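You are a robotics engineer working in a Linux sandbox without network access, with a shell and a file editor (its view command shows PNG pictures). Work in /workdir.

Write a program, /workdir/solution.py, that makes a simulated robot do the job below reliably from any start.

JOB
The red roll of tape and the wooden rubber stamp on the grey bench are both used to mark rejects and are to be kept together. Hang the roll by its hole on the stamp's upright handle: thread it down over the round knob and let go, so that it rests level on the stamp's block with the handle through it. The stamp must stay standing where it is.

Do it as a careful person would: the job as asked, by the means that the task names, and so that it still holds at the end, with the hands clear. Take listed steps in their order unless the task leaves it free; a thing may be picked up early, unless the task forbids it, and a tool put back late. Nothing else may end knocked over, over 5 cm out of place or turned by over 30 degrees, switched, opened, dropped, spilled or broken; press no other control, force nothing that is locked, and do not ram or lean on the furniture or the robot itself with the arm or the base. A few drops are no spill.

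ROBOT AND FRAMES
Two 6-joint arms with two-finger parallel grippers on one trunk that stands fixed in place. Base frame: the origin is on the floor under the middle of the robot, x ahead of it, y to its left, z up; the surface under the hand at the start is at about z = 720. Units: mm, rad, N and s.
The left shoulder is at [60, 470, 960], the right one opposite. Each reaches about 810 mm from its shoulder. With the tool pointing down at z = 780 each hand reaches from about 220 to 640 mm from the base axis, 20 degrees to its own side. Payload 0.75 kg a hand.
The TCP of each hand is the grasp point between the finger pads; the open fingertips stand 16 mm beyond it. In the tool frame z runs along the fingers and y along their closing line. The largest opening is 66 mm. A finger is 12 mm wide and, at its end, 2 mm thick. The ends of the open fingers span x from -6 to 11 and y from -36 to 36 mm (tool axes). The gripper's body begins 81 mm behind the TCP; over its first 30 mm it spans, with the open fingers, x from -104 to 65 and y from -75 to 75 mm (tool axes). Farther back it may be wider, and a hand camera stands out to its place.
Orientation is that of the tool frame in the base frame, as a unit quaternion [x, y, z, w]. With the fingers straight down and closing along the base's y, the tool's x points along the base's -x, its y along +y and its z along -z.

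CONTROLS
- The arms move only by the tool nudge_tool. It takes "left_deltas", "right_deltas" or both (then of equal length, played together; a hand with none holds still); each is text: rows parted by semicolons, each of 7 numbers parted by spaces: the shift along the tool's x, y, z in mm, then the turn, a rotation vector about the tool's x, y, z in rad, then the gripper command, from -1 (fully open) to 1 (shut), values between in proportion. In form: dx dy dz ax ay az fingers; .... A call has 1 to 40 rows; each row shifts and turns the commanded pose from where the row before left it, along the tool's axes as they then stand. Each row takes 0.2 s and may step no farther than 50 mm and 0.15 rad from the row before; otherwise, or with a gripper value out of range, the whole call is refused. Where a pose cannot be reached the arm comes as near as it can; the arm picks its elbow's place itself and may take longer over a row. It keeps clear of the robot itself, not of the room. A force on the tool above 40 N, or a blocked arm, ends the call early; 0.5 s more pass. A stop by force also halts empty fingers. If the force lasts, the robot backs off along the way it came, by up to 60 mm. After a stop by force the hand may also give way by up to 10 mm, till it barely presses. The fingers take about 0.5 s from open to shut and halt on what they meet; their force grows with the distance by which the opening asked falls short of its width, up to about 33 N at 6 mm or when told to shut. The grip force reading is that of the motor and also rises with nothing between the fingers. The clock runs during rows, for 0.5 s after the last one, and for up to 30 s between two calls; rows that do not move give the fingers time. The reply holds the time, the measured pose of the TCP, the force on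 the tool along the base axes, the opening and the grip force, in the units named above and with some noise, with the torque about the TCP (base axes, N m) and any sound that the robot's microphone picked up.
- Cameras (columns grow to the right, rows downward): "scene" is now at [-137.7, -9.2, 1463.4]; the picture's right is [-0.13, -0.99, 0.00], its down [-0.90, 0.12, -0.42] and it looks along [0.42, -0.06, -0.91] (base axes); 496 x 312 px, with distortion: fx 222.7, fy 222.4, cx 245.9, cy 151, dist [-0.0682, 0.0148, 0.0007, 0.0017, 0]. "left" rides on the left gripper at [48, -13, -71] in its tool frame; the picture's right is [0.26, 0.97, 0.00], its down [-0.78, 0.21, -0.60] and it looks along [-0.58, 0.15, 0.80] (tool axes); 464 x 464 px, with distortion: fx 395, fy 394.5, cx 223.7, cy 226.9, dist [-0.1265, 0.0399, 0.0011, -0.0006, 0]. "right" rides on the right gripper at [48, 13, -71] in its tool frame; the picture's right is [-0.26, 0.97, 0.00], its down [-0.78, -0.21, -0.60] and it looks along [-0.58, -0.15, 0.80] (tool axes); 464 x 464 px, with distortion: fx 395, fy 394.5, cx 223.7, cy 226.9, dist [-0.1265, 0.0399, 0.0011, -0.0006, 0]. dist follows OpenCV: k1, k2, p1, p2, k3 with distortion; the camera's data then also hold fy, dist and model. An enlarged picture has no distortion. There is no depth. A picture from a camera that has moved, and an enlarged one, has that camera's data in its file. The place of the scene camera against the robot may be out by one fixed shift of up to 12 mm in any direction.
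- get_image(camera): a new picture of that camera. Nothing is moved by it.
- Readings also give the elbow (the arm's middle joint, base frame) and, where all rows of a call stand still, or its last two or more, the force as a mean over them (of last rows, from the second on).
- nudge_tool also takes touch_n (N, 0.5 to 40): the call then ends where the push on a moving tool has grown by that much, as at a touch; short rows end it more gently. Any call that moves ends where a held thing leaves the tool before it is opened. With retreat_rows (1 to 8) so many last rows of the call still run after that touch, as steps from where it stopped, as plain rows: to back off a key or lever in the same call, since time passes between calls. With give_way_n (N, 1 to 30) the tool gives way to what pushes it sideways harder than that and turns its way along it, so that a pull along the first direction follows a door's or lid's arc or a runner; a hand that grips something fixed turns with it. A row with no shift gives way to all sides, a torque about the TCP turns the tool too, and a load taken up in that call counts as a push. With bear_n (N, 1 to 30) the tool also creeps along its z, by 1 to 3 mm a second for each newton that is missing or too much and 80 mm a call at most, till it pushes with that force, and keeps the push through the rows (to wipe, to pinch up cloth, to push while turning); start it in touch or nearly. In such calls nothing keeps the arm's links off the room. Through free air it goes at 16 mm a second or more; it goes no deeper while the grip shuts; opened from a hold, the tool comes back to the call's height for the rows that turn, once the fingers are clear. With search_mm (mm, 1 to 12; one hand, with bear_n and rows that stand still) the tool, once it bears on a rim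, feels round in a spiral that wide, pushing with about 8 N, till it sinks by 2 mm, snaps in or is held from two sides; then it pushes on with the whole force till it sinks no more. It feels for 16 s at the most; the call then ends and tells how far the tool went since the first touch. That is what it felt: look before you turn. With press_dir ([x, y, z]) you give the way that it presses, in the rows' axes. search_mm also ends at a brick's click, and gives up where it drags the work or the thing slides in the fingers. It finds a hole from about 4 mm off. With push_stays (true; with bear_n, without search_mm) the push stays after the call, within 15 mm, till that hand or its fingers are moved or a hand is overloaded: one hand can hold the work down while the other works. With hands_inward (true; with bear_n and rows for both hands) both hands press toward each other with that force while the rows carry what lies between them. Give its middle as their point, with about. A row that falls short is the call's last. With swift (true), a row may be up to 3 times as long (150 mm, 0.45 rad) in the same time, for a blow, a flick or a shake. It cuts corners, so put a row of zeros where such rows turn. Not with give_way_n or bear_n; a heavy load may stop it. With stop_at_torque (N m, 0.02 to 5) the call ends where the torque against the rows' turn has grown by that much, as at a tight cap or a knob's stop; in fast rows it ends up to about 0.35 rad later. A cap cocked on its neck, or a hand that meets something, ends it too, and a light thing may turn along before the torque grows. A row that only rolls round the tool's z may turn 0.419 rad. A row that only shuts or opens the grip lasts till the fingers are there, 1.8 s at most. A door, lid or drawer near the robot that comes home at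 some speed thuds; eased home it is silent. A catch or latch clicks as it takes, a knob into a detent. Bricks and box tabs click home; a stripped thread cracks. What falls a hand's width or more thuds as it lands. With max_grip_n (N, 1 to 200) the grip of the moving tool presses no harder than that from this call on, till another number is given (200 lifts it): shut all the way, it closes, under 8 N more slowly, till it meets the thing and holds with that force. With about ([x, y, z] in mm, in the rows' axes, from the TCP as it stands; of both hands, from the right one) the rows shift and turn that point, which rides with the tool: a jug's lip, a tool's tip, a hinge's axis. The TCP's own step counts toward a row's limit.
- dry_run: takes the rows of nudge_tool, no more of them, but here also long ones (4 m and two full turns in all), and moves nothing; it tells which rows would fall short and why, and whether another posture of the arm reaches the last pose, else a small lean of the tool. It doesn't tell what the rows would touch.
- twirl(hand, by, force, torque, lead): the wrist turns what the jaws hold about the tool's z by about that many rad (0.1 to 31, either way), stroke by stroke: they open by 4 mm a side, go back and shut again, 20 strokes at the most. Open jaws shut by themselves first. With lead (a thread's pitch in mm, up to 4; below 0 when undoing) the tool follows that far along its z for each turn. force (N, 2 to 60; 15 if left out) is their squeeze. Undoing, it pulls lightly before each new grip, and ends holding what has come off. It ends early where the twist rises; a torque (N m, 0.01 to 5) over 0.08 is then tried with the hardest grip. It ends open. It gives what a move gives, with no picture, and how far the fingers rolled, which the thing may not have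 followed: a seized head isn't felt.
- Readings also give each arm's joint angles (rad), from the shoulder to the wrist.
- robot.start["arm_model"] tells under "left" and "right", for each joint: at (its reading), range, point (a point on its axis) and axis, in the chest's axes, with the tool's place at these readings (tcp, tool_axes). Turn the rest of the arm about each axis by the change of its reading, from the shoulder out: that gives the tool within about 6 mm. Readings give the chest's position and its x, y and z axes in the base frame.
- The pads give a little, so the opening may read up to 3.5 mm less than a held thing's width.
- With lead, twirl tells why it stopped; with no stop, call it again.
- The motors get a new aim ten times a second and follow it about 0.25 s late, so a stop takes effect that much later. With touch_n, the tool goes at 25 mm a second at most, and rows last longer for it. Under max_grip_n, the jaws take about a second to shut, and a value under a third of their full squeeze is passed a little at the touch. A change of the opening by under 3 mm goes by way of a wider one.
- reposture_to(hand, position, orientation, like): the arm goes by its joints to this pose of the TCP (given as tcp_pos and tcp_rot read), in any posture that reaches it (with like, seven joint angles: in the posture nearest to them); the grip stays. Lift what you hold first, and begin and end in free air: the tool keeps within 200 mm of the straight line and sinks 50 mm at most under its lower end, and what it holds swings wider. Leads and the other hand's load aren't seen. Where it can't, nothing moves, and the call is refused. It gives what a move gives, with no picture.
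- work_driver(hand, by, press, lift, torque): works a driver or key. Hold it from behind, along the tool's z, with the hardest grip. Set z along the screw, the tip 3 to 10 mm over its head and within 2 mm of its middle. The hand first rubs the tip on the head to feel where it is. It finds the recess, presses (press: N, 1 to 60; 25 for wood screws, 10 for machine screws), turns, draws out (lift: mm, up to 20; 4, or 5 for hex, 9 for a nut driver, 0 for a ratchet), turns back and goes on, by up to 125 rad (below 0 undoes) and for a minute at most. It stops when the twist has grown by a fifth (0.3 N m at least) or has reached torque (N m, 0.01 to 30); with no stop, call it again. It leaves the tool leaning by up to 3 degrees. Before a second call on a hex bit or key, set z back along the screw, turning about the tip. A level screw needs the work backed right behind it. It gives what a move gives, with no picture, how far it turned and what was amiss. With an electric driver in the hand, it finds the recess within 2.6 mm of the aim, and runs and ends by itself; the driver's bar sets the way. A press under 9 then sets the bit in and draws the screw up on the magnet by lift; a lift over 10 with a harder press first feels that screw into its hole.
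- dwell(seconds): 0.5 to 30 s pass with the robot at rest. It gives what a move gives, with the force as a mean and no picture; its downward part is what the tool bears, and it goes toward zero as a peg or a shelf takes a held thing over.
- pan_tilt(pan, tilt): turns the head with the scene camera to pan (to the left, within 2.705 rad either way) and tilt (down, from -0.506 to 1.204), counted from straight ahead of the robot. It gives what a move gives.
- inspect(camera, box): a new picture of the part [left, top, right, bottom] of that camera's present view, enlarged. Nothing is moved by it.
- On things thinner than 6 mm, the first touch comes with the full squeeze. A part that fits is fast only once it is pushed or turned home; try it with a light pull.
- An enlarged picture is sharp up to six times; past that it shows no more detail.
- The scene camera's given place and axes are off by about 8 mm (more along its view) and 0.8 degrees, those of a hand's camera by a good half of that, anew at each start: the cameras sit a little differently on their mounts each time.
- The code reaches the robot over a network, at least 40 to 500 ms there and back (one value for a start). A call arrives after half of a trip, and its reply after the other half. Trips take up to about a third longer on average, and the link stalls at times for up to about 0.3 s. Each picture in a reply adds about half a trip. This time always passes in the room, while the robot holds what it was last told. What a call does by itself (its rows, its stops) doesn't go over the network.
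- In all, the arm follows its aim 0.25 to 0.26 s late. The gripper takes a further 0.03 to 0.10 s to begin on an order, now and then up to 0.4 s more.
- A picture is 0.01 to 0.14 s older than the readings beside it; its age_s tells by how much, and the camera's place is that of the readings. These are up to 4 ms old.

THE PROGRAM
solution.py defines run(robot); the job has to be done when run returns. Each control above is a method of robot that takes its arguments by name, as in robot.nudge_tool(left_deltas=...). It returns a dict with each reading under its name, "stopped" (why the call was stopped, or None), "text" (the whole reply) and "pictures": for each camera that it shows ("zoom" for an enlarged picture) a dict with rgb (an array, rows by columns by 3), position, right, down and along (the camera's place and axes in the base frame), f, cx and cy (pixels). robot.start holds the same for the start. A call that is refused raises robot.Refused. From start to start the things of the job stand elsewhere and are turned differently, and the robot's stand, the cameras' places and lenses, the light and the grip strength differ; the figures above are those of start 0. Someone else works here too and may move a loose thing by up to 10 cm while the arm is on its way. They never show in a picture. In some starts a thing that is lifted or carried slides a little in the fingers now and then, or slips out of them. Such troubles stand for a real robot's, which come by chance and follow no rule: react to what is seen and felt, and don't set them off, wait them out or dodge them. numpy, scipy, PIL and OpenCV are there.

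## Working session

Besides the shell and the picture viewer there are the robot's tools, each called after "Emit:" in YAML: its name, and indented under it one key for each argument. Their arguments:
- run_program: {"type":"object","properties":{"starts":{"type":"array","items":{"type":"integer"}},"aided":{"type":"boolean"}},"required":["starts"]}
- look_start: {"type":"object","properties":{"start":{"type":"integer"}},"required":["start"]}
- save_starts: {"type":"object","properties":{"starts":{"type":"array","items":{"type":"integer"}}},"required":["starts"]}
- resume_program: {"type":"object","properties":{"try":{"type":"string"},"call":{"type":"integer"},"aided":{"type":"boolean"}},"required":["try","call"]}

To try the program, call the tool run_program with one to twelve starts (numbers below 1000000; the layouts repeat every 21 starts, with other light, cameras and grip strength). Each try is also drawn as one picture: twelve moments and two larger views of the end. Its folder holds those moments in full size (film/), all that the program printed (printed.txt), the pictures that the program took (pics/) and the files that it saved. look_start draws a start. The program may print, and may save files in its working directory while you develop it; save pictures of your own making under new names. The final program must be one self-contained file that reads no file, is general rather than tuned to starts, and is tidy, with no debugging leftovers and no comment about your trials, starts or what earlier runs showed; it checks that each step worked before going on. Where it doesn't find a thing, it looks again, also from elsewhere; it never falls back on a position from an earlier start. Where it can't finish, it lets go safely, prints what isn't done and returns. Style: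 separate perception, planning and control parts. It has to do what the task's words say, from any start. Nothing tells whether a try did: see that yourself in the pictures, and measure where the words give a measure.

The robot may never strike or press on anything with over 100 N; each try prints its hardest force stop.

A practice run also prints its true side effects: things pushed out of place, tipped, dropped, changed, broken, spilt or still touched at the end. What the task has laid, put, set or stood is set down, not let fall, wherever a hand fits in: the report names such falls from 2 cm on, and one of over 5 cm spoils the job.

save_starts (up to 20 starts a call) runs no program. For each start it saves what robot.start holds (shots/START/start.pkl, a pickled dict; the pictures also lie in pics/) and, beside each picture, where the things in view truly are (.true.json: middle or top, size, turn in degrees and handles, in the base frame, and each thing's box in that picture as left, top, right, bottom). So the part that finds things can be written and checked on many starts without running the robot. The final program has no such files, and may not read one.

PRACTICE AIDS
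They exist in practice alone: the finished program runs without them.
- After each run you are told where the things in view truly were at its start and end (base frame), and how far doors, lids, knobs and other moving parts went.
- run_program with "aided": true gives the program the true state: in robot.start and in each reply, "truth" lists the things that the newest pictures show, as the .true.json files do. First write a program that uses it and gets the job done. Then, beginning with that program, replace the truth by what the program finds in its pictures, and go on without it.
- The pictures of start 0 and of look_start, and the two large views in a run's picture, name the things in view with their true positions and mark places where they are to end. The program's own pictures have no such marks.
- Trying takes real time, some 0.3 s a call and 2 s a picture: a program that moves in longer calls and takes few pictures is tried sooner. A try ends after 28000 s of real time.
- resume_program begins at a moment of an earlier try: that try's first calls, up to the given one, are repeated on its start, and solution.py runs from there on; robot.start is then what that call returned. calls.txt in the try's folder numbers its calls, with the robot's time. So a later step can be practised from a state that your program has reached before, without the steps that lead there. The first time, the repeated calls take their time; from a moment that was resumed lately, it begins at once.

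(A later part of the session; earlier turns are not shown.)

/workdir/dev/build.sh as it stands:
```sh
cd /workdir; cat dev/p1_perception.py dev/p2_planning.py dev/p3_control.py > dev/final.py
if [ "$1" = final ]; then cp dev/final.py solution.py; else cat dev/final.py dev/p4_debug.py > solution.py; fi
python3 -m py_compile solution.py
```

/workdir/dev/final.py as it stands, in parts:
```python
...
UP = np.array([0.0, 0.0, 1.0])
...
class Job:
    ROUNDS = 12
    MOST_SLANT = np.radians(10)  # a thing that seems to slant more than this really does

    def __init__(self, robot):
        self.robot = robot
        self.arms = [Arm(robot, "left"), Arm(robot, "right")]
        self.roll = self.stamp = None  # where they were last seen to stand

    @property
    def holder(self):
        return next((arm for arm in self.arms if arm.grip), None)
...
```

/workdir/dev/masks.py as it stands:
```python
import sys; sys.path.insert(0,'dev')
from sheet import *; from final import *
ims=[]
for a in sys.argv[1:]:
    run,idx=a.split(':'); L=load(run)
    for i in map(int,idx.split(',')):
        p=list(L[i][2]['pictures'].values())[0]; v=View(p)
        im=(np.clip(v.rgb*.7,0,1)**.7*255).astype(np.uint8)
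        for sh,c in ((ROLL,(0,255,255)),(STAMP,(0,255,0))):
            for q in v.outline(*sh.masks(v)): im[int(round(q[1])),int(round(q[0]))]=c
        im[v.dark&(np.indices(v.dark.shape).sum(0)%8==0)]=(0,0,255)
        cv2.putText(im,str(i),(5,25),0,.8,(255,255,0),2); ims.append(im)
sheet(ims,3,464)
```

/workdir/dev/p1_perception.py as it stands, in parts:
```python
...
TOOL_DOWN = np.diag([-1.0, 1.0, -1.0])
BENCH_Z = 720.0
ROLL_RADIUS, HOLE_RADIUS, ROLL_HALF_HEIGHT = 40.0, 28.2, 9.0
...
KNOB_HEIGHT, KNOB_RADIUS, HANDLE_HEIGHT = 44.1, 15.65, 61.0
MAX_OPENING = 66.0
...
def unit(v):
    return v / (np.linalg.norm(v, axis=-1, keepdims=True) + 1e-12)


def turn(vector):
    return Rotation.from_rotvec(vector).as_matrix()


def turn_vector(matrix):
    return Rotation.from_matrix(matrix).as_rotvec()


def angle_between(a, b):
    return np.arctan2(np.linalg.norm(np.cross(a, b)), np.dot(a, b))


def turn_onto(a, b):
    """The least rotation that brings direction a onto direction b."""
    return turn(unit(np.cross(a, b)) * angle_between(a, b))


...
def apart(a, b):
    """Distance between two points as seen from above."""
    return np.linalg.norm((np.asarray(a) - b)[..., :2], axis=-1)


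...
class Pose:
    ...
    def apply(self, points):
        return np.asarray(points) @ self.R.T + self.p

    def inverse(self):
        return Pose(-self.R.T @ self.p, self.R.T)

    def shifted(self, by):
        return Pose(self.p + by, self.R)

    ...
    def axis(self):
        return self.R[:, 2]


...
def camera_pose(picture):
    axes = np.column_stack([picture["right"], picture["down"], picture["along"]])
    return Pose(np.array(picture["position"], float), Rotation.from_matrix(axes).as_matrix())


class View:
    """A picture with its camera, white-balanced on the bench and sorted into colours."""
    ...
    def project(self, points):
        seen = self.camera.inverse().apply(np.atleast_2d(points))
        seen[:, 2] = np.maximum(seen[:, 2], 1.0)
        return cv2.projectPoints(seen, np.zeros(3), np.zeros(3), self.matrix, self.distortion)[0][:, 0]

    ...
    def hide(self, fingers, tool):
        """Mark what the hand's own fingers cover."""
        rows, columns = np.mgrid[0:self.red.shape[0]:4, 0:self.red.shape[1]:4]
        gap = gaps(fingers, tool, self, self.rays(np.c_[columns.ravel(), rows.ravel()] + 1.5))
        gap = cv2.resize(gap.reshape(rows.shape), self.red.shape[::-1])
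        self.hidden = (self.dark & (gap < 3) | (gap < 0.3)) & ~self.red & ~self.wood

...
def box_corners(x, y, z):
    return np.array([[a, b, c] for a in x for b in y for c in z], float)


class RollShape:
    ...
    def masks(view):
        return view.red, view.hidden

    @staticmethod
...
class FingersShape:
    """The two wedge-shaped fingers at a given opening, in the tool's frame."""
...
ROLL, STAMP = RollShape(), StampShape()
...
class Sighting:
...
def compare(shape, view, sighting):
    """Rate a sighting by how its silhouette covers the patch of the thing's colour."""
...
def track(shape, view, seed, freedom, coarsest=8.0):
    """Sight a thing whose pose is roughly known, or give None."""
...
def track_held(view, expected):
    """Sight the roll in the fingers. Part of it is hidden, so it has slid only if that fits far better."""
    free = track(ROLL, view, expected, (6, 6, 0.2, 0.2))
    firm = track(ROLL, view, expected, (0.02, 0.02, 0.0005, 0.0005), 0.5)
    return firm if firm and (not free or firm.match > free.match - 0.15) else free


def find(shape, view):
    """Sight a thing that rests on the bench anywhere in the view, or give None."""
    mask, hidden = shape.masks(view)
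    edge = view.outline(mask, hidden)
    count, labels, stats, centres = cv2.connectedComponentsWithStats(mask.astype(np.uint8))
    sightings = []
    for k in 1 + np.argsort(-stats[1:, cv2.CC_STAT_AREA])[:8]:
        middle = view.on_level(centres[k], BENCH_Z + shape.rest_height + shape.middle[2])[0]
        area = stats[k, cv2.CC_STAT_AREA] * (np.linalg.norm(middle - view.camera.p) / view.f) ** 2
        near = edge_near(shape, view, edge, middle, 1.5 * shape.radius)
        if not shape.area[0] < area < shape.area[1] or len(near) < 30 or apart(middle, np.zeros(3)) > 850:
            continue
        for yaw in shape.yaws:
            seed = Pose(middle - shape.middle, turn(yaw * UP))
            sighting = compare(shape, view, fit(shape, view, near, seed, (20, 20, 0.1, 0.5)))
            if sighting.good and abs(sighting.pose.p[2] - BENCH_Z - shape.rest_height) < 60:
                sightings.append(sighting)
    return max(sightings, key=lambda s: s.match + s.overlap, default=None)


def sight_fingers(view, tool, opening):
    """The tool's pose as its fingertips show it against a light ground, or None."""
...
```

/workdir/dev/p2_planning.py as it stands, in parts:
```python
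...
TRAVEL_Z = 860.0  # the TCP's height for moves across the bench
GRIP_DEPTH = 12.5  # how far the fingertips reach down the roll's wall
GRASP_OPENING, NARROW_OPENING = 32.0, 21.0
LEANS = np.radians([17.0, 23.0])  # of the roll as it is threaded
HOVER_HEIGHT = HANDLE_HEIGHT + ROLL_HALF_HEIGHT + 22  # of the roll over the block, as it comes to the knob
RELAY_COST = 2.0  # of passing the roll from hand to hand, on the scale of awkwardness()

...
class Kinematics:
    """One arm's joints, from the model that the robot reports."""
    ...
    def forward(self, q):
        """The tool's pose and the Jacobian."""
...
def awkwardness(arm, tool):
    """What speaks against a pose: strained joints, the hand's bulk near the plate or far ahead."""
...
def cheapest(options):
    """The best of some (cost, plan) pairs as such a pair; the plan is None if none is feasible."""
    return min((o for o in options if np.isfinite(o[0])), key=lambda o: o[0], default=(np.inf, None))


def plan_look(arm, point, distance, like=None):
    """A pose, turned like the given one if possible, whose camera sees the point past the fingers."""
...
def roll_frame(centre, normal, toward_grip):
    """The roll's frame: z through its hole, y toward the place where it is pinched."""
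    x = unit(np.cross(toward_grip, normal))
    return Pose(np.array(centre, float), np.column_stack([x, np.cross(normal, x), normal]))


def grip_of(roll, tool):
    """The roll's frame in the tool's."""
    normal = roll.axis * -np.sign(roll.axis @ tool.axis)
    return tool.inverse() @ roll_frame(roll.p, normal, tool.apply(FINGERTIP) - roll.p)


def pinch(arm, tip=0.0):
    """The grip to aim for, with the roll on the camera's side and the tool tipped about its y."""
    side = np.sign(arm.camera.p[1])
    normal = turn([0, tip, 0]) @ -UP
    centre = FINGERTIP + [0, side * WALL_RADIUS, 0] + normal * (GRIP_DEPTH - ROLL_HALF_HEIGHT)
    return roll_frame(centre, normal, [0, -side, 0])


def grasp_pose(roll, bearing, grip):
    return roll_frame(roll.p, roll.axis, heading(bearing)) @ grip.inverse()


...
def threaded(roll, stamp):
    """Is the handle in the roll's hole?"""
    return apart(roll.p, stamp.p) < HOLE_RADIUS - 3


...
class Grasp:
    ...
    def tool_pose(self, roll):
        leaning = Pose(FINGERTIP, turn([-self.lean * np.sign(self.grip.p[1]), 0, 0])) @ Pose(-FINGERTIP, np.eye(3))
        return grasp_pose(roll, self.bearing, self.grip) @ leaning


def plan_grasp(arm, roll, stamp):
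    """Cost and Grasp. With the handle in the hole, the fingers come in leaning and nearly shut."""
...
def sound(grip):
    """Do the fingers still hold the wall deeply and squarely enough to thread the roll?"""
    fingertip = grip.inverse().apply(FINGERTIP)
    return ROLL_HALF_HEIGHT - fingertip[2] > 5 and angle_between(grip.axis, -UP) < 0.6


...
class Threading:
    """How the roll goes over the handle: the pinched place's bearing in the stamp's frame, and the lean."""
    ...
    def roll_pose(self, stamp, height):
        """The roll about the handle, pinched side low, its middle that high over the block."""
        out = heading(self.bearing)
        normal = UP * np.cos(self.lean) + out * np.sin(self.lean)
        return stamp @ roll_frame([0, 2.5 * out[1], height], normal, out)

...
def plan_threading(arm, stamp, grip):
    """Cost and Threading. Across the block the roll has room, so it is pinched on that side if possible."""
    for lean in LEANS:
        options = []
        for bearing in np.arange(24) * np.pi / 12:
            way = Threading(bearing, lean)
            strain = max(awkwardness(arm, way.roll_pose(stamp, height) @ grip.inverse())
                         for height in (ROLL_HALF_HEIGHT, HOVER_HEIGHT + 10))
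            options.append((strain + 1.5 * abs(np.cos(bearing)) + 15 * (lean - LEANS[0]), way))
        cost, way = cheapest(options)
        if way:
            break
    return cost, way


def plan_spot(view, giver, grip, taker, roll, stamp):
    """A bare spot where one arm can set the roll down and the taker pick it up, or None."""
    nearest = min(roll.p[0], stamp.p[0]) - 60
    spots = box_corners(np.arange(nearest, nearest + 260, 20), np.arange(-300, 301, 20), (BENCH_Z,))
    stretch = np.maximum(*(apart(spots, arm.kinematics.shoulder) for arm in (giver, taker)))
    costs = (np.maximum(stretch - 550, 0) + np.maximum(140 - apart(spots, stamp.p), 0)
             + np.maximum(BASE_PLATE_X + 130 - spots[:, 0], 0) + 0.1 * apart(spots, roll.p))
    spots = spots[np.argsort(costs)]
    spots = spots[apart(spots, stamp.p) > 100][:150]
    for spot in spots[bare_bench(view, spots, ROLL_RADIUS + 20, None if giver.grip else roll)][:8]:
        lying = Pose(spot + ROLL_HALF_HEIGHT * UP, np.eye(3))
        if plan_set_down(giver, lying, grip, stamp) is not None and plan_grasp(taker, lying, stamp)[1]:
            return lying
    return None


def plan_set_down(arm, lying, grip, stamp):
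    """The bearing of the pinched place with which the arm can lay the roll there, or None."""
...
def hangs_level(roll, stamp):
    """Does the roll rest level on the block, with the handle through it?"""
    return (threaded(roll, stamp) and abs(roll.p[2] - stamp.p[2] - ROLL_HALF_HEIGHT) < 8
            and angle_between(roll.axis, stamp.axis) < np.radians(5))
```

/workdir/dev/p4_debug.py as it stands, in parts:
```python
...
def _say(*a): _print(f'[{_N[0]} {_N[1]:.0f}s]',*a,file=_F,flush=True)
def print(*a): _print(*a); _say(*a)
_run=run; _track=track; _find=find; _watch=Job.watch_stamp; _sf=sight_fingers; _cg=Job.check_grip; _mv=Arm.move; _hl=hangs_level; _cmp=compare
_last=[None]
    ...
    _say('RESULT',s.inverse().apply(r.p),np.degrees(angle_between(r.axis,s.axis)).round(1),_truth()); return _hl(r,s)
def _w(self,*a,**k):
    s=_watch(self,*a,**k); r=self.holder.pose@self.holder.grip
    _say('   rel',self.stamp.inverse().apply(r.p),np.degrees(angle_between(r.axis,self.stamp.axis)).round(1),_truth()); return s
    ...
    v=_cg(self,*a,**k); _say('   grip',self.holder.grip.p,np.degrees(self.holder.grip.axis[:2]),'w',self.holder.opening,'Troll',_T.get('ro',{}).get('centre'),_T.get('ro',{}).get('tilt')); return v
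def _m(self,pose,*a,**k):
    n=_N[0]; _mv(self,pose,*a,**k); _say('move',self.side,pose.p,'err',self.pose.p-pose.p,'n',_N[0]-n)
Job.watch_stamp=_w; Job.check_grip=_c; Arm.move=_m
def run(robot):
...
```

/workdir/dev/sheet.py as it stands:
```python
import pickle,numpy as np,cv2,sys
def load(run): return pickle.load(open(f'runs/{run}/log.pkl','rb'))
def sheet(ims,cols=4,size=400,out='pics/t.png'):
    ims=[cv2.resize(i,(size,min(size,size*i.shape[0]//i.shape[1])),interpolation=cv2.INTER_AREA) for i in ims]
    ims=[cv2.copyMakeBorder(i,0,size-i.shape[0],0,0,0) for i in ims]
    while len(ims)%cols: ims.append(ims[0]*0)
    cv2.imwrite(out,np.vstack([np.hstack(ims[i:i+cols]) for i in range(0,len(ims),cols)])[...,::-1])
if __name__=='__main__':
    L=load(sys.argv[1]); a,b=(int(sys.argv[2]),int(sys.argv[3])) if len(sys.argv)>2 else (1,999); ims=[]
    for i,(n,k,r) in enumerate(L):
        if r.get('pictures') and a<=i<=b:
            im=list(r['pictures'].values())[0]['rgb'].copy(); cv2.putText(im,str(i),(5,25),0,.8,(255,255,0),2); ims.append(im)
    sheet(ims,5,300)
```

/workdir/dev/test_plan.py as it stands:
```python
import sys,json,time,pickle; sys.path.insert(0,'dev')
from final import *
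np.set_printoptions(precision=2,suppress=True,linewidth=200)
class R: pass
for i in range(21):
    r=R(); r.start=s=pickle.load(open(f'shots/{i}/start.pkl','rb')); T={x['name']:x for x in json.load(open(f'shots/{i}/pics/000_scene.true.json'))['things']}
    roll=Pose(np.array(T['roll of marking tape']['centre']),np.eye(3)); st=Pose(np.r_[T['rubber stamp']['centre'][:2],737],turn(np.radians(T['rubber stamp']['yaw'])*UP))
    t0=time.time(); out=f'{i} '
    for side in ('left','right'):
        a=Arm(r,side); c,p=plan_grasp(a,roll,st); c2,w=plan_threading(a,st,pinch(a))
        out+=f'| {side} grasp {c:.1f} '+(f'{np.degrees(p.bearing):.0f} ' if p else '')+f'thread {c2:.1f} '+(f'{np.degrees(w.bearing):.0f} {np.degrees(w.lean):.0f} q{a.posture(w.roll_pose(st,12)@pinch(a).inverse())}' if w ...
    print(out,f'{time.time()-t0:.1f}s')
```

```bash
cd /workdir; python3 - <<'EOF'
import re
p='dev/p2_planning.py'; s=open(p).read()
s=s.replace("LEANS = np.radians([17.0, 23.0])  # of the roll as it is threaded","LEANS = np.radians([20.0, 28.0])  # of the roll as it is threaded\nOFFSET = 3.5  # of the roll from the handle toward its pinched side, as room for the inner finger")
s=s.replace("roll_frame([0, 2.5 * out[1], height], normal, out)","roll_frame(OFFSET * out + height * UP, normal, out)")
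open(p,'w').write(s)
EOF
sh dev/build.sh; python3 dev/test_plan.py; python3 dev/masks.py 009_start0:41,48,54,66 009_start3:62,68 009_start4:55,58,70
```

```text
0 | left grasp inf thread 0.7 270 20 q[0.78 0.81 1.42 0.45 0.82 0.08]| right grasp 0.6 -140 thread 0.7 90 20 q[0.97 0.77 1.52 0.14 0.51 1.26] 0.5s
1 | left grasp 4.4 46 thread 1.4 240 20 q[ 1.14  0.66  1.75 -0.28  0.41  2.14]| right grasp 0.4 -151 thread 0.9 75 20 q[ 0.87  0.97  1.11  0.38  1.15 -0.33] 0.6s
2 | left grasp 2.5 98 thread 0.7 90 20 q[ 0.58  0.73  1.59  0.48  0.84 -0.22]| right grasp 0.4 -149 thread 2.6 270 28 q[1.04 1.02 1.07 0.06 0.57 1.47] 0.6s
3 | left grasp inf thread 0.5 90 20 q[ 0.47  0.67  1.72  0.37  0.96 -0.77]| right grasp 0.4 -156 thread inf  0.5s
4 | left grasp inf thread 0.7 90 20 q[ 0.58  0.97  1.1   0.4   1.09 -0.15]| right grasp 0.3 -149 thread 2.5 270 28 q[0.92 1.01 1.07 0.1  0.57 1.39] 0.5s
5 | left grasp 2.5 39 thread 0.5 90 20 q[ 0.91  1.    1.03  0.14  1.43 -1.21]| right grasp 0.7 -28 thread 1.4 60 20 q[0.99 1.03 0.98 0.37 1.01 0.27] 0.6s
6 | left grasp 0.4 146 thread 0.5 90 20 q[ 0.73  0.69  1.68  0.36  0.98 -0.78]| right grasp 0.4 -149 thread 1.0 300 20 q[ 1.28  1.01  1.01 -0.21  0.81  2.16] 0.6s
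7 | left grasp inf thread 0.7 285 20 q[ 1.12  0.99  1.06 -0.06  1.44 -1.72]| right grasp 0.5 -155 thread 0.6 270 20 q[1.11 0.81 1.43 0.28 0.6  0.89] 0.5s
8 | left grasp inf thread 0.5 270 20 q[ 0.83  0.97  1.11  0.11  1.4  -1.28]| right grasp 0.9 -35 thread 1.7 165 20 q[ 1.2   0.99  1.05 -0.19  0.78  2.08] 0.5s
9 | left grasp 5.4 179 thread 0.8 90 20 q[ 0.85  0.59  1.9  -0.14  0.31  1.83]| right grasp 0.4 -150 thread 1.6 165 20 q[ 1.1   1.06  0.92 -0.22  0.87  2.19] 0.5s
10 | left grasp inf thread 0.4 90 20 q[ 0.98  0.97  1.11  0.13  1.39 -1.23]| right grasp 0.5 -155 thread 1.0 75 20 q[1.02 1.   1.04 0.39 1.03 0.12] 0.5s
11 | left grasp 4.4 45 thread 0.6 270 20 q[0.58 0.7  1.67 0.5  0.63 0.22]| right grasp 0.4 -150 thread inf  0.5s
12 | left grasp inf thread 0.6 270 20 q[ 0.85  0.86  1.33  0.43  0.93 -0.06]| right grasp 0.9 -131 thread 0.8 90 20 q[ 1.08  0.67  1.72 -0.13  0.4   1.83] 0.5s
13 | left grasp inf thread 0.9 90 20 q[0.74 0.65 1.78 0.35 0.41 0.86]| right grasp 0.4 -136 thread 1.3 240 20 q[0.91 1.05 0.94 0.24 0.87 0.88] 0.5s
14 | left grasp inf thread 0.4 90 20 q[ 1.04  0.78  1.5  -0.2   0.54  2.03]| right grasp 0.4 -154 thread 0.6 270 20 q[ 0.76  1.01  1.01  0.38  1.17 -0.24] 0.5s
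15 | left grasp 0.5 136 thread 0.5 270 20 q[ 0.66  0.98  1.08  0.06  1.42 -1.4 ]| right grasp 0.5 -141 thread inf  0.4s
16 | left grasp 2.6 49 thread 0.6 90 20 q[ 0.6   0.66  1.75  0.49  0.81 -0.39]| right grasp 0.4 -148 thread 2.5 270 28 q[ 1.17  1.    1.09 -0.19  0.57  1.93] 0.8s
17 | left grasp inf thread 0.5 270 20 q[ 0.61  0.79  1.47  0.34  1.09 -0.73]| right grasp 0.4 -141 thread 3.2 120 28 q[ 1.16  1.05  0.99 -0.17  0.62  1.9 ] 0.6s
18 | left grasp 0.5 137 thread 1.0 240 20 q[ 0.95  0.81  1.43 -0.23  0.59  2.11]| right grasp 0.5 -142 thread 1.1 300 20 q[ 0.99  0.85  1.34 -0.28  0.66  2.28] 0.4s
19 | left grasp 5.4 185 thread 0.7 270 20 q[0.65 0.82 1.41 0.45 0.83 0.08]| right grasp 0.4 -154 thread 0.5 90 20 q[0.91 0.98 1.07 0.19 0.77 1.07] 0.4s
20 | left grasp inf thread 0.9 105 20 q[ 0.63  1.02  1.01  0.34  1.27 -0.51]| right grasp 0.6 -154 thread 0.6 285 20 q[ 1.08  1.05  0.93 -0.22  0.86  2.21] 0.4s
```

View /workdir/pics/t.png

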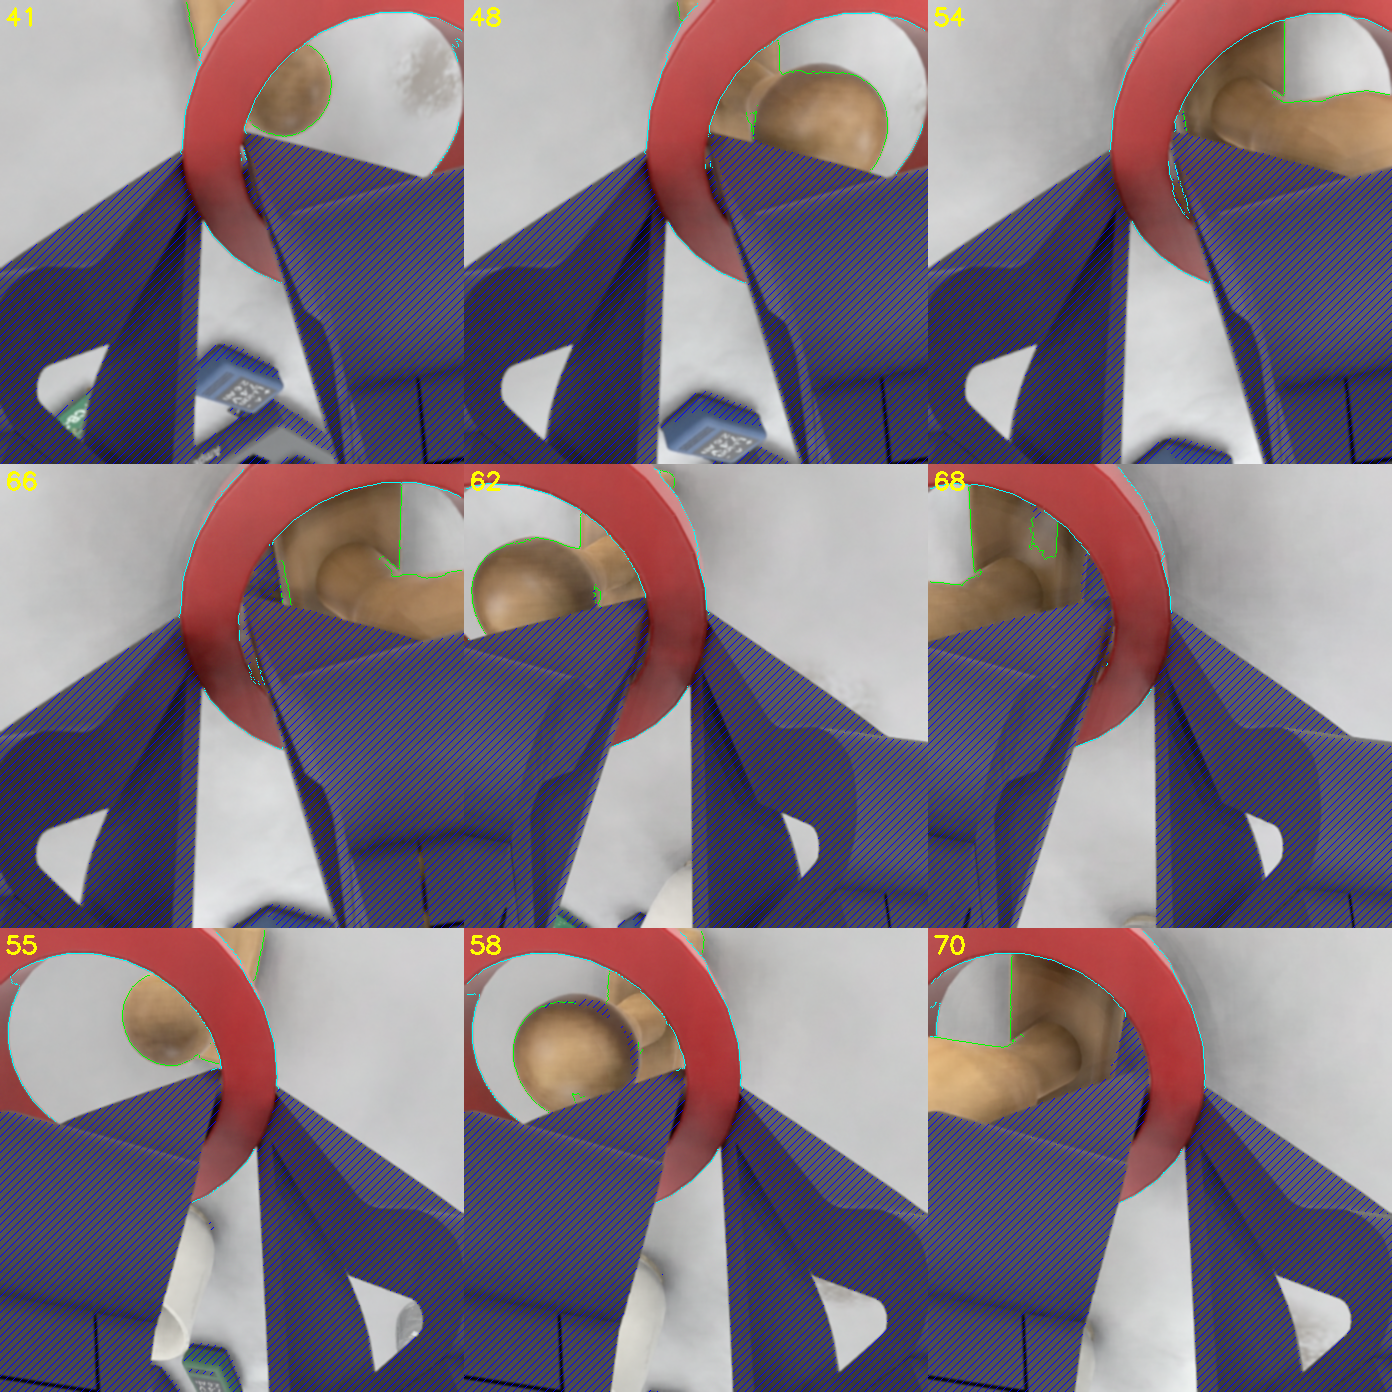

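```bash
cd /workdir; python3 - <<'EOF'
p='dev/p1_perception.py'; s=open(p).read()
s=s.replace("""        return view.red, view.hidden
""","""        return view.red, view.hidden | view.wood
""")
s=s.replace('''    free = track(ROLL, view, expected, (6, 6, 0.2, 0.2))
    firm = track(ROLL, view, expected, (0.02, 0.02, 0.0005, 0.0005), 0.5)
    return firm if firm and (not free or firm.match > free.match - 0.15) else free
''','''    firm = track(ROLL, view, expected, (0.02, 0.02, 0.0005, 0.0005), 0.5)
    for twist in (0.0, 0.35, -0.35, 0.7, -0.7):
        free = track(ROLL, view, expected @ Pose(np.zeros(3), turn([0, twist, 0])), (6, 6, 0.2, 0.2))
        if firm or free:
            break
    return firm if firm and (not free or firm.match > free.match - 0.15) else free
''')
s=s.replace('''def find(shape, view):''','''def still_there(shape, view, pose):
    """Does the thing's colour show where its pose says?"""
    return compare(shape, view, Sighting(pose, 1.0, np.zeros(6))).overlap > 0.6


def find(shape, view):''')
open(p,'w').write(s)

p='dev/p2_planning.py'; s=open(p).read()
s=s.replace('''            options.append((strain + 1.5 * abs(np.cos(bearing)) + 15 * (lean - LEANS[0]), way))''','''            options.append((strain + 3 * abs(np.cos(bearing)) + 15 * (lean - LEANS[0]), way))''')
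s=s.replace('''def plan_spot(''','''def plan_unthreading(arm, stamp):
    """The pose in which a roll just pinched on the stamp stands free about the handle, or None."""
    out = stamp.R.T @ (arm.pose @ arm.grip).R[:, 1]
    way = Threading(np.arctan2(out[1], out[0]), LEANS[0])
    tool = way.roll_pose(stamp, way.seat + 8) @ arm.grip.inverse()
    return tool if np.isfinite(awkwardness(arm, tool)) else None


def plan_spot(''')
s=s.replace('''    """Does the roll rest level on the block, with the handle through it?"""
    return (threaded(roll, stamp) and abs(roll.p[2] - stamp.p[2] - ROLL_HALF_HEIGHT) < 8
            and angle_between(roll.axis, stamp.axis) < np.radians(5))''','''    """Does the stamp stand, and the roll rest level on its block with the handle through it?"""
    return (threaded(roll, stamp) and abs(roll.p[2] - stamp.p[2] - ROLL_HALF_HEIGHT) < 8
            and angle_between(roll.axis, stamp.axis) < np.radians(5) and angle_between(stamp.axis, UP) < MOST_SLANT)''')
s=s.replace('''GRASP_OPENING, NARROW_OPENING = 32.0, 21.0
''','''GRASP_OPENING, NARROW_OPENING = 32.0, 22.0  # at the latter, the wall just cannot wedge between the fingers
''')
s=s.replace('''RELAY_COST =''','''MOST_SLANT = np.radians(10)  # a thing that seems to slant more than this really does
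RELAY_COST =''')
s=s.replace("HOVER_HEIGHT = HANDLE_HEIGHT + ROLL_HALF_HEIGHT + 22","HOVER_HEIGHT = HANDLE_HEIGHT + 43")
s=s.replace("for height in (ROLL_HALF_HEIGHT, HOVER_HEIGHT + 10))","for height in (ROLL_HALF_HEIGHT, HOVER_HEIGHT))")
open(p,'w').write(s)
EOF
cat > dev/p3_control.py <<'EOF'


# ======================================================================================
# Control
# ======================================================================================

class Setback(Exception):
    """A step did not work; the job goes on from a fresh look."""


class Arm:
    """One arm. Poses are the read ones, with the tool's slant put right by what its camera saw."""
    # Half of the band in which friction holds each joint against its motor.
    PLAY = np.array([0.001, 0.019, 0.006, 0.0, 0.001, 0.0])

    def __init__(self, robot, side):
        self.robot, self.side = robot, side
        self.kinematics = Kinematics(robot.start, side)
        self.note(robot.start)
        self.aim = self.read  # the commanded pose
        self.bias = np.zeros(6)  # the middle of each joint's band
        self.squeeze = -1.0
        self.level, self.bench_z = np.eye(3), BENCH_Z
        self.mount = self.read.inverse() @ camera_pose(robot.start["pictures"][side])
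        self.camera, self.calibrated = self.mount, False
        self.grip = None  # the held roll's frame in the tool's
        self.grip_sound = False

    def note(self, reply):
        self.read = Pose(np.array(reply[self.side + "_tcp_pos"]),
                         Rotation.from_quat(reply[self.side + "_tcp_rot"]).as_matrix())
        self.joints = np.array(reply[self.side + "_joint angles"])[Kinematics.JOINTS]
        self.opening = reply[self.side + "_grip_width"]

    @property
    def pose(self):
        return Pose(self.read.p, self.level @ self.read.R)

    def as_read(self, pose):
        return Pose(pose.p, self.level.T @ pose.R)

    def posture(self, pose):
        return self.kinematics.posture(self.as_read(pose))

    def angles(self, read_pose, near=None):
        q = self.kinematics.inverse(read_pose, self.joints if near is None else near)
        if q is None:
            raise Setback(f"the {self.side} arm does not reach that far")
        return q

    # -- moving --------------------------------------------------------------------------

    def send(self, aims, rest):
        """Play commanded poses as rows, then so many rows of rest."""
        rows, last = [], self.aim
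        for aim in aims:
            shift, twist = aim.p - last.p, turn_vector(last.R.T @ aim.R)
            parts = 1 + int(max(np.linalg.norm(shift) / 45, np.linalg.norm(twist) / 0.145))
            for k in range(parts):
                rows.append(np.r_[(last.R @ turn(twist * k / parts)).T @ shift, twist] / parts)
            last = aim
        rows += [np.zeros(6)] * rest
        for first in range(0, len(rows), 40):
            text = ";".join(" ".join(f"{v:.5f}" for v in (*row, self.squeeze)) for row in rows[first:first + 40])
            reply = self.robot.nudge_tool(**{self.side + "_deltas": text})
            self.note(reply)
            if reply["stopped"]:
                self.aim = self.read
                raise Setback(f"the {self.side} arm was stopped: {reply['stopped']}")
        self.aim = last

    def move(self, pose, pace=25.0):
        """One straight move of pace mm a row, with each joint led by its friction."""
        goal, start, q = self.as_read(pose), self.read, self.angles(self.read)
        end = self.kinematics.posture(goal)
        end = self.angles(goal) if end is None else end
        lead = self.angles(self.aim) - q
        count = 1 + int(max(np.linalg.norm(goal.p - start.p) / pace, np.abs(end - q).max() / 0.13))
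        first, aims, way = q, [], np.zeros(6)
        for share in np.arange(1, count + 1) / count:
            between = first + share * (end - first)
            pose = Pose(start.p + share * (goal.p - start.p), self.kinematics.forward(between)[0].R)
            step = self.angles(pose, between) - q
            way = np.where(np.abs(step) > 0.002 / count, np.sign(step), way)
            q = q + step
            aims.append(self.kinematics.forward(q + np.where(way != 0, self.bias + way * self.PLAY, lead))[0])
        self.send(aims, rest=2)

        reached = self.angles(self.read)
        lead = self.angles(self.aim) - reached
        slid = (way != 0) & (np.abs(reached - first) > 0.002)
        self.bias = np.where(slid, lead - way * self.PLAY, np.clip(self.bias, lead - self.PLAY, lead + self.PLAY))

    def descend(self, tool_at, heights, look, tolerance):
        """Come down by steps, each of which also makes good what the last left over.

        look() renews the estimates behind tool_at(height). If the tool ends farther off than the
        tolerance along its axes, the last steps are done again, so it never pushes on in contact.
        """
        for steps in (heights, heights[-3:], heights[-3:], heights[-3:]):
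            for height in steps:
                self.move(tool_at(height), pace=8.0)
                look()
            if (np.abs(tool_at(heights[-1]).inverse().apply(self.pose.p)) < tolerance).all():
                return
        raise Setback(f"the {self.side} hand does not come to its place")

    def rise(self):
        if self.pose.p[2] < TRAVEL_Z - 25:
            self.move(self.pose.shifted((TRAVEL_Z - self.pose.p[2]) * UP), pace=15.0)

    def travel(self, pose):
        """Go up, across and down to the pose."""
        self.rise()
        if pose.p[2] < TRAVEL_Z - 25:
            self.move(pose.shifted((TRAVEL_Z - pose.p[2]) * UP), pace=35.0)
        self.move(pose, pace=35.0)

    def withdraw(self):
        """Draw the empty fingers back and up, and open them."""
        start, back = self.pose, unit(UP - self.pose.axis)
        if start.p[2] < TRAVEL_Z - 25:
            for distance in (12, 30, 60):
                self.move(start.shifted(distance * back), pace=6.0)
        self.rise()
        self.set_opening(MAX_OPENING)

    def park(self):
        shoulder = self.kinematics.shoulder
        place = np.array([shoulder[0] + 270, 0.8 * shoulder[1], TRAVEL_Z + 130])
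        if np.linalg.norm(self.pose.p - place) > 40:
            self.travel(Pose(place, TOOL_DOWN))

    def set_opening(self, width):
        self.squeeze = float(np.clip(1 - 2 * width / MAX_OPENING, -1, 1))
        self.send([], rest=3)

    # -- seeing --------------------------------------------------------------------------

    def look(self):
        """A view from the hand. The first good sight of the fingertips calibrates the camera's place."""
        picture = self.robot.get_image(camera=self.side)["pictures"][self.side]
        self.read = camera_pose(picture) @ self.mount.inverse()
        view = View(picture, self.pose @ self.camera)
        if not self.calibrated and self.opening > GRASP_OPENING - 5:
            seen = sight_fingers(view, self.pose, self.opening)
            if seen:
                self.camera, self.calibrated = seen.inverse() @ view.camera, True
                view.camera = self.pose @ self.camera
        if self.calibrated:
            view.hide(FingersShape(self.opening), self.pose)
        return view

    def level_by(self, shape, upright):
        """Take a thing that stands on the bench as plumb line and as gauge of the bench's height."""
        R = turn_onto(upright.axis, UP)
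        self.level = R @ self.level
        upright = Pose(self.read.p - R @ self.read.p, R) @ upright
        self.bench_z = upright.p[2] - shape.rest_height
        return upright


class Job:
    ROUNDS = 10

    def __init__(self, robot):
        self.robot = robot
        self.arms = [Arm(robot, "left"), Arm(robot, "right")]
        self.roll = self.stamp = None  # where they were last seen to stand

    @property
    def holder(self):
        return next((arm for arm in self.arms if arm.grip), None)

    def other(self, arm):
        return self.arms[arm is self.arms[0]]

    # -- finding the things --------------------------------------------------------------

    def scene_view(self):
        """The bench in front of the robot, enlarged from the scene camera."""
        self.robot.pan_tilt(pan=0.0, tilt=1.0)
        picture = self.robot.get_image(camera="scene")["pictures"]["scene"]
        corners = View(picture).project(box_corners((200, 600), (-400, 400), (BENCH_Z,)))
        box = np.clip([corners.min(0), corners.max(0)], 0, picture["rgb"].shape[1::-1])
        return View(self.robot.inspect(camera="scene", box=box.astype(int).ravel().tolist())["pictures"]["zoom"])

    def surveys(self):
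        """Views of the bench from one place after another. A held roll stays over the bench."""
        holder = self.holder
        if holder:
            yield self.scene_view()
            holder.travel(Pose(np.r_[self.roll.p[:2], TRAVEL_Z], holder.pose.R))
        else:
            for arm in self.arms:
                arm.park()
        yield self.scene_view()
        for ahead, aside in ((330, 60), (280, 260), (480, 120), (200, 60), (350, -120)):
            for arm in [holder] if holder else self.arms:
                point = np.array([ahead, aside * np.sign(arm.kinematics.shoulder[1]), BENCH_Z])
                stand = plan_look(arm, point, 380)
                if stand:
                    self.other(arm).park()
                    arm.travel(stand)
                    yield arm.look()

    def search(self):
        """Find whichever of the two things has no known place."""
        for view in self.surveys():
            if not self.holder:
                roll = find(ROLL, view)
                self.roll = self.roll or roll and roll.pose
            stamp = find(STAMP, view)
            self.stamp = self.stamp or stamp and stamp.pose
            if self.roll and self.stamp:
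                return
        raise Setback("the roll is not in sight" if self.stamp else "the stamp is not in sight")

    def examine(self, arm, shape, rough, like=None):
        """Bring the arm's camera before a thing and give its pose, or None if it is not about."""
        self.other(arm).park()
        near, far = 185, 330
        distance, seen = near, None
        for _ in range(3):
            stand = plan_look(arm, rough.apply(shape.middle), distance, like)
            if stand is None:
                return None
            arm.travel(stand)
            seen = find(shape, arm.look())
            if seen and seen.whole and apart(seen.pose.p, rough.p) < 50 and distance == near:
                break
            if seen is None and distance == far:
                return None
            rough, distance = (seen.pose, near) if seen else (rough, far)
        if seen is None:
            return None
        slant = angle_between(turn_onto(seen.pose.axis, UP) @ arm.level @ UP, UP)
        return arm.level_by(shape, seen.pose) if slant < MOST_SLANT and seen.whole else seen.pose

    def check_grip(self, arm):
        """Measure how the roll lies in the fingers now; gives the view."""
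        view = arm.look()
        held = track_held(view, arm.pose @ arm.grip)
        if held is None:
            arm.send([], rest=3)
        if arm.opening < 6:
            arm.grip = self.roll = None
            arm.withdraw()
            raise Setback("the roll is not in the fingers")
        if held:
            arm.grip = grip_of(held.pose, arm.pose)
        arm.grip_sound = held is not None and sound(arm.grip)
        return view

    def hung(self, arm):
        """Look at the result."""
        stamp = None
        for distance in (170, 230):
            stand = plan_look(arm, self.stamp.apply(STAMP.middle), distance)
            if stand is None:
                break
            self.other(arm).park()
            arm.travel(stand)
            view = arm.look()
            stamp = track(STAMP, view, self.stamp, (8, 4, 0.05, 0.1)) or find(STAMP, view)
            roll = track(ROLL, view, self.stamp.shifted(ROLL_HALF_HEIGHT * UP), (10, 10, 0.2, 0.1)) or find(ROLL, view)
            self.roll = roll and roll.pose
            if stamp and roll and hangs_level(roll.pose, stamp.pose):
                return True
        self.stamp = stamp and stamp.pose
        return False

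    # -- the steps -----------------------------------------------------------------------

    def pick(self, arm):
        """Pinch the roll's wall and lift it a little."""
        grasp = plan_grasp(arm, self.roll, self.stamp)[1]
        self.roll = self.examine(arm, ROLL, self.roll, grasp and grasp.tool_pose(self.roll))
        if self.roll is None:
            raise Setback("the roll is no longer where it was")
        if apart(self.roll.p, self.stamp.p) < 120:
            seen = find(STAMP, arm.look())
            self.stamp = seen.pose if seen else self.stamp
        grasp = plan_grasp(arm, self.roll, self.stamp)[1]
        if grasp is None:
            raise Setback(f"the {arm.side} hand cannot get at the roll")
        on_stamp = threaded(self.roll, self.stamp)

        def tool_at(height):
            tool = grasp.tool_pose(self.roll)
            return tool.shifted(-height * tool.axis)

        def watch_roll():
            close = np.linalg.norm(arm.pose.p - tool_at(0).p) < 20
            seen = track(ROLL, arm.look(), self.roll, (2, 1, 0.005, 0.1) if close else (6, 3, 0.01, 0.1))
            if seen is None or np.linalg.norm(seen.pose.p - self.roll.p) > 20:
                self.roll = None
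                arm.withdraw()
                raise Setback("the roll has moved")
            if on_stamp:
                self.stamp = self.stamp.shifted(seen.pose.p - self.roll.p)
            self.roll = Pose(seen.pose.p, self.roll.R)

        arm.set_opening(grasp.opening)
        arm.travel(tool_at(70))
        watch_roll()
        arm.descend(tool_at, (45, 26, 12, 0), watch_roll, (3, 3, 2))
        arm.set_opening(0)
        arm.grip = grasp.grip
        free = on_stamp and plan_unthreading(arm, Pose(self.stamp.p, turn_onto(self.stamp.axis, UP) @ self.stamp.R))
        arm.move(free or arm.pose.shifted(20 * UP), pace=6.0)
        self.check_grip(arm)

    def let_go(self, arm, openings):
        self.roll, arm.grip = arm.pose @ arm.grip, None
        for opening in openings:
            arm.set_opening(opening)
        arm.withdraw()

    def set_down(self, arm, spot):
        """Lay the held roll on the bench there."""
        lying = Pose(np.r_[spot[:2], arm.bench_z + ROLL_HALF_HEIGHT], np.eye(3))
        bearing = plan_set_down(arm, lying, arm.grip, self.stamp)
        if bearing is None:
            raise Setback("the place for the roll is out of reach")
        arm.travel(grasp_pose(lying, bearing, arm.grip).shifted(100 * UP))
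        for height in (35, 12, -1):
            self.check_grip(arm)
            arm.move(grasp_pose(lying, bearing, arm.grip).shifted(height * UP), pace=12.0)
        self.let_go(arm, [GRASP_OPENING])

    def relay(self, giver, taker):
        """Bring the roll to a bare spot from which the taker can pick it up."""
        grip = giver.grip or plan_grasp(giver, self.roll, self.stamp)[1].grip
        spots = (plan_spot(view, giver, grip, taker, self.roll, self.stamp) for view in self.surveys())
        spot = next(filter(None, spots), None)
        if spot is None:
            raise Setback("there is no bare spot for the roll")
        if not giver.grip:
            self.pick(giver)
        self.set_down(giver, spot.p)

    def thread(self, arm):
        """Lower the held roll over the knob onto the block, and let go."""
        def plan():
            way = plan_threading(arm, self.stamp, arm.grip)[1]
            if way is None or not arm.grip_sound:
                raise Setback("this grip does not do for threading")
            return way

        def tool_at(height):
            return way.roll_pose(self.stamp, height) @ arm.grip.inverse()

        def watch(from_above):
            """From above, the stamp's place is measured; lower down the roll hides too much of it."""
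            view = self.check_grip(arm)
            if not arm.grip_sound:
                raise Setback("the roll has slid too far in the fingers")
            seen = from_above and track(STAMP, view, self.stamp, (1.5, 1, 0.005, 0.01))
            if seen:
                self.stamp = Pose(seen.pose.p, self.stamp.R)
            elif not still_there(STAMP, view, self.stamp):
                self.stamp = None
                arm.rise()
                raise Setback("the stamp has moved")

        way = plan()
        self.stamp = self.examine(arm, STAMP, self.stamp, tool_at(0))
        if self.stamp is None:
            raise Setback("the stamp is no longer where it was")
        if angle_between(self.stamp.axis, UP) > MOST_SLANT:
            raise Setback("the stamp does not stand upright")
        way = plan()
        arm.travel(tool_at(HOVER_HEIGHT + 12))
        arm.descend(tool_at, HOVER_HEIGHT - np.array([0, 12, 24]), lambda: watch(True), (2.5, 2.5, 6))
        arm.descend(tool_at, np.linspace(64, way.seat + 2, 5), lambda: watch(False), (1.6, 2.5, 3))
        self.let_go(arm, [(arm.opening + NARROW_OPENING) / 2, NARROW_OPENING])

    def choose_hanger(self):
        """The arm that is to thread the roll; a relay counts as an extra cost."""
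        def cost(arm):
            fetch = (0.0 if arm.grip else RELAY_COST) if self.holder else plan_grasp(arm, self.roll, self.stamp)[0]
            return min(fetch, RELAY_COST) + plan_threading(arm, self.stamp, arm.grip or pinch(arm))[0]

        hanger = cheapest((cost(arm), arm) for arm in self.arms)[1]
        if hanger is None:
            raise Setback("no hand reaches the stamp")
        return hanger

    def attempt(self):
        """One go at the job from the present state; tells whether it is done."""
        for arm in self.arms:
            if arm.grip:
                self.check_grip(arm)
            elif arm.opening < MAX_OPENING - 5:
                arm.withdraw()
        if not (self.roll and self.stamp):
            self.search()
        hanger = self.choose_hanger()
        if self.holder:
            if self.holder is not hanger or not hanger.grip_sound:
                self.relay(self.holder, hanger)
        elif threaded(self.roll, self.stamp) and self.hung(hanger):
            return True
        elif self.roll and self.stamp:
            direct, by_other = (plan_grasp(arm, self.roll, self.stamp)[0] for arm in (hanger, self.other(hanger)))
            if direct > max(RELAY_COST, by_other):
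                self.relay(self.other(hanger), hanger)
        else:
            return False

        if not hanger.grip:
            self.pick(hanger)
        self.thread(hanger)
        return self.hung(hanger)

    def run(self):
        for _ in range(self.ROUNDS):
            try:
                if self.attempt():
                    for arm in self.arms:
                        arm.park()
                    print("Done: the roll rests level on the stamp's block, the handle through it.")
                    return
            except Setback as setback:
                print(f"Setback: {setback}.")
        print("Not done.")


def run(robot):
    Job(robot).run()
EOF
python3 - <<'EOF'
p='/workdir/dev/p4_debug.py'; s=open(p).read()
s=s.replace("_watch=Job.watch_stamp; ","_st=still_there; ")
a=s.index("def _w(self"); b=s.index("def _m(self")
s=s[:a]+'''def still_there(*a):
    r=_st(*a); _say('still',r,round(_last[0].overlap,2)); return r
def _tvec():
    return np.array(_T['ro']['centre'])-_T['ru']['centre']+[0,0,22] if len(_T)==2 else np.full(3,np.nan)
def _c(self,*a,**k):
    v=_cg(self,*a,**k); h=self.holder; r=h.pose@h.grip; rel=''
    if self.stamp and apart(r.p,self.stamp.p)<90:
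        o=unit(r.R[:,1]*[1,1,0]); M=np.array([np.cross(o,UP),o,UP]); e=M@(r.p-self.stamp.p)
        rel=f"REL {e} err {e-M@_tvec()} lean {np.degrees(angle_between(r.axis,UP)):.1f} st {_T.get('ru',{}).get('centre')} {_T.get('ru',{}).get('tilt')}"
    _say('   grip',h.grip.p,np.degrees(h.grip.axis[:2]),'w',h.opening,'Troll',_T.get('ro',{}).get('centre'),_T.get('ro',{}).get('tilt'),rel); return v
'''+s[b:]
s=s.replace("Job.watch_stamp=_w; ","")
s=s.replace("""'n',_N[0]-n)""","""'T',[(x['centre'],x['tilt']) for x in _T.values()] if pose.p[2]<815 else '')""")
open(p,'w').write(s)
EOF
sh dev/build.sh; python3 dev/test_plan.py | cut -c1-150 | sed 's/q\[[^]]*\]//g'
```

```text
0 | left grasp inf thread 0.7 270 20 | right grasp 0.6 -140 thread 0.7 90 20  0.5s
1 | left grasp 4.4 46 thread 1.6 270 20 | right grasp 0.4 -151 thread 1.3 75 20 q[ 0.87  0.97  1.11  0.38  1.15 
2 | left grasp 2.5 98 thread 0.7 90 20 | right grasp 0.4 -149 thread 2.6 270 28 
3 | left grasp inf thread 0.5 90 20 | right grasp 0.4 -156 thread inf  0.3s
4 | left grasp inf thread 0.7 90 20 | right grasp 0.3 -149 thread 2.5 270 28  0.
5 | left grasp 2.5 39 thread 0.5 90 20 | right grasp 0.7 -28 thread 2.2 60 20  0
6 | left grasp 0.4 146 thread 0.5 90 20 | right grasp 0.4 -149 thread 1.8 300 20 q[ 1.28  1.01  1.01 -0.21  0.81
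7 | left grasp inf thread 1.1 285 20 | right grasp 0.5 -155 thread 0.6 270 20  0
8 | left grasp inf thread 0.5 270 20 | right grasp 0.9 -35 thread 3.2 165 20 q[ 1.2   0.99  1.05 -0.19  0.78  2.
9 | left grasp 5.4 179 thread 0.8 90 20 | right grasp 0.4 -150 thread 3.1 165 20 q[ 1.1   1.06  0.92 -0.22  0.87
10 | left grasp inf thread 0.4 90 20 | right grasp 0.5 -155 thread 1.4 75 20  0.
11 | left grasp 4.4 45 thread 0.6 270 20 | right grasp 0.4 -150 thread inf  0.6s
12 | left grasp inf thread 0.6 270 20 | right grasp 0.9 -131 thread 0.8 90 20 q[ 1.08  0.67  1.72 -0.13  0.4   1
13 | left grasp inf thread 0.9 90 20 | right grasp 0.4 -136 thread 2.1 240 20  0.4s
14 | left grasp inf thread 0.4 90 20 | right grasp 0.4 -154 thread 0.6 270 20 q[ 0.76  1.01  1.01  0.38  1.17 -0
15 | left grasp 0.5 136 thread 0.5 270 20 | right grasp 0.5 -141 thread inf  0.3s
16 | left grasp 2.6 49 thread 0.6 90 20 | right grasp 0.4 -148 thread 2.5 270 28 q[ 1.17  1.    1.09 -0.19  0.57
17 | left grasp inf thread 0.5 270 20 | right grasp 0.4 -141 thread 3.9 120 28 q[ 1.16  1.05  0.99 -0.17  0.62  
18 | left grasp 0.5 137 thread 1.4 270 20 | right grasp 0.5 -142 thread 1.6 270 20 q[ 1.06  0.98  1.07 -0.38  0.
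19 | left grasp 5.4 185 thread 0.7 270 20 | right grasp 0.4 -154 thread 0.5 90 20  0.5
20 | left grasp inf thread 1.3 105 20 | right grasp 0.6 -154 thread 1.0 285 20 q[ 1.08  1.05  0.93 -0.22  0.86  
```

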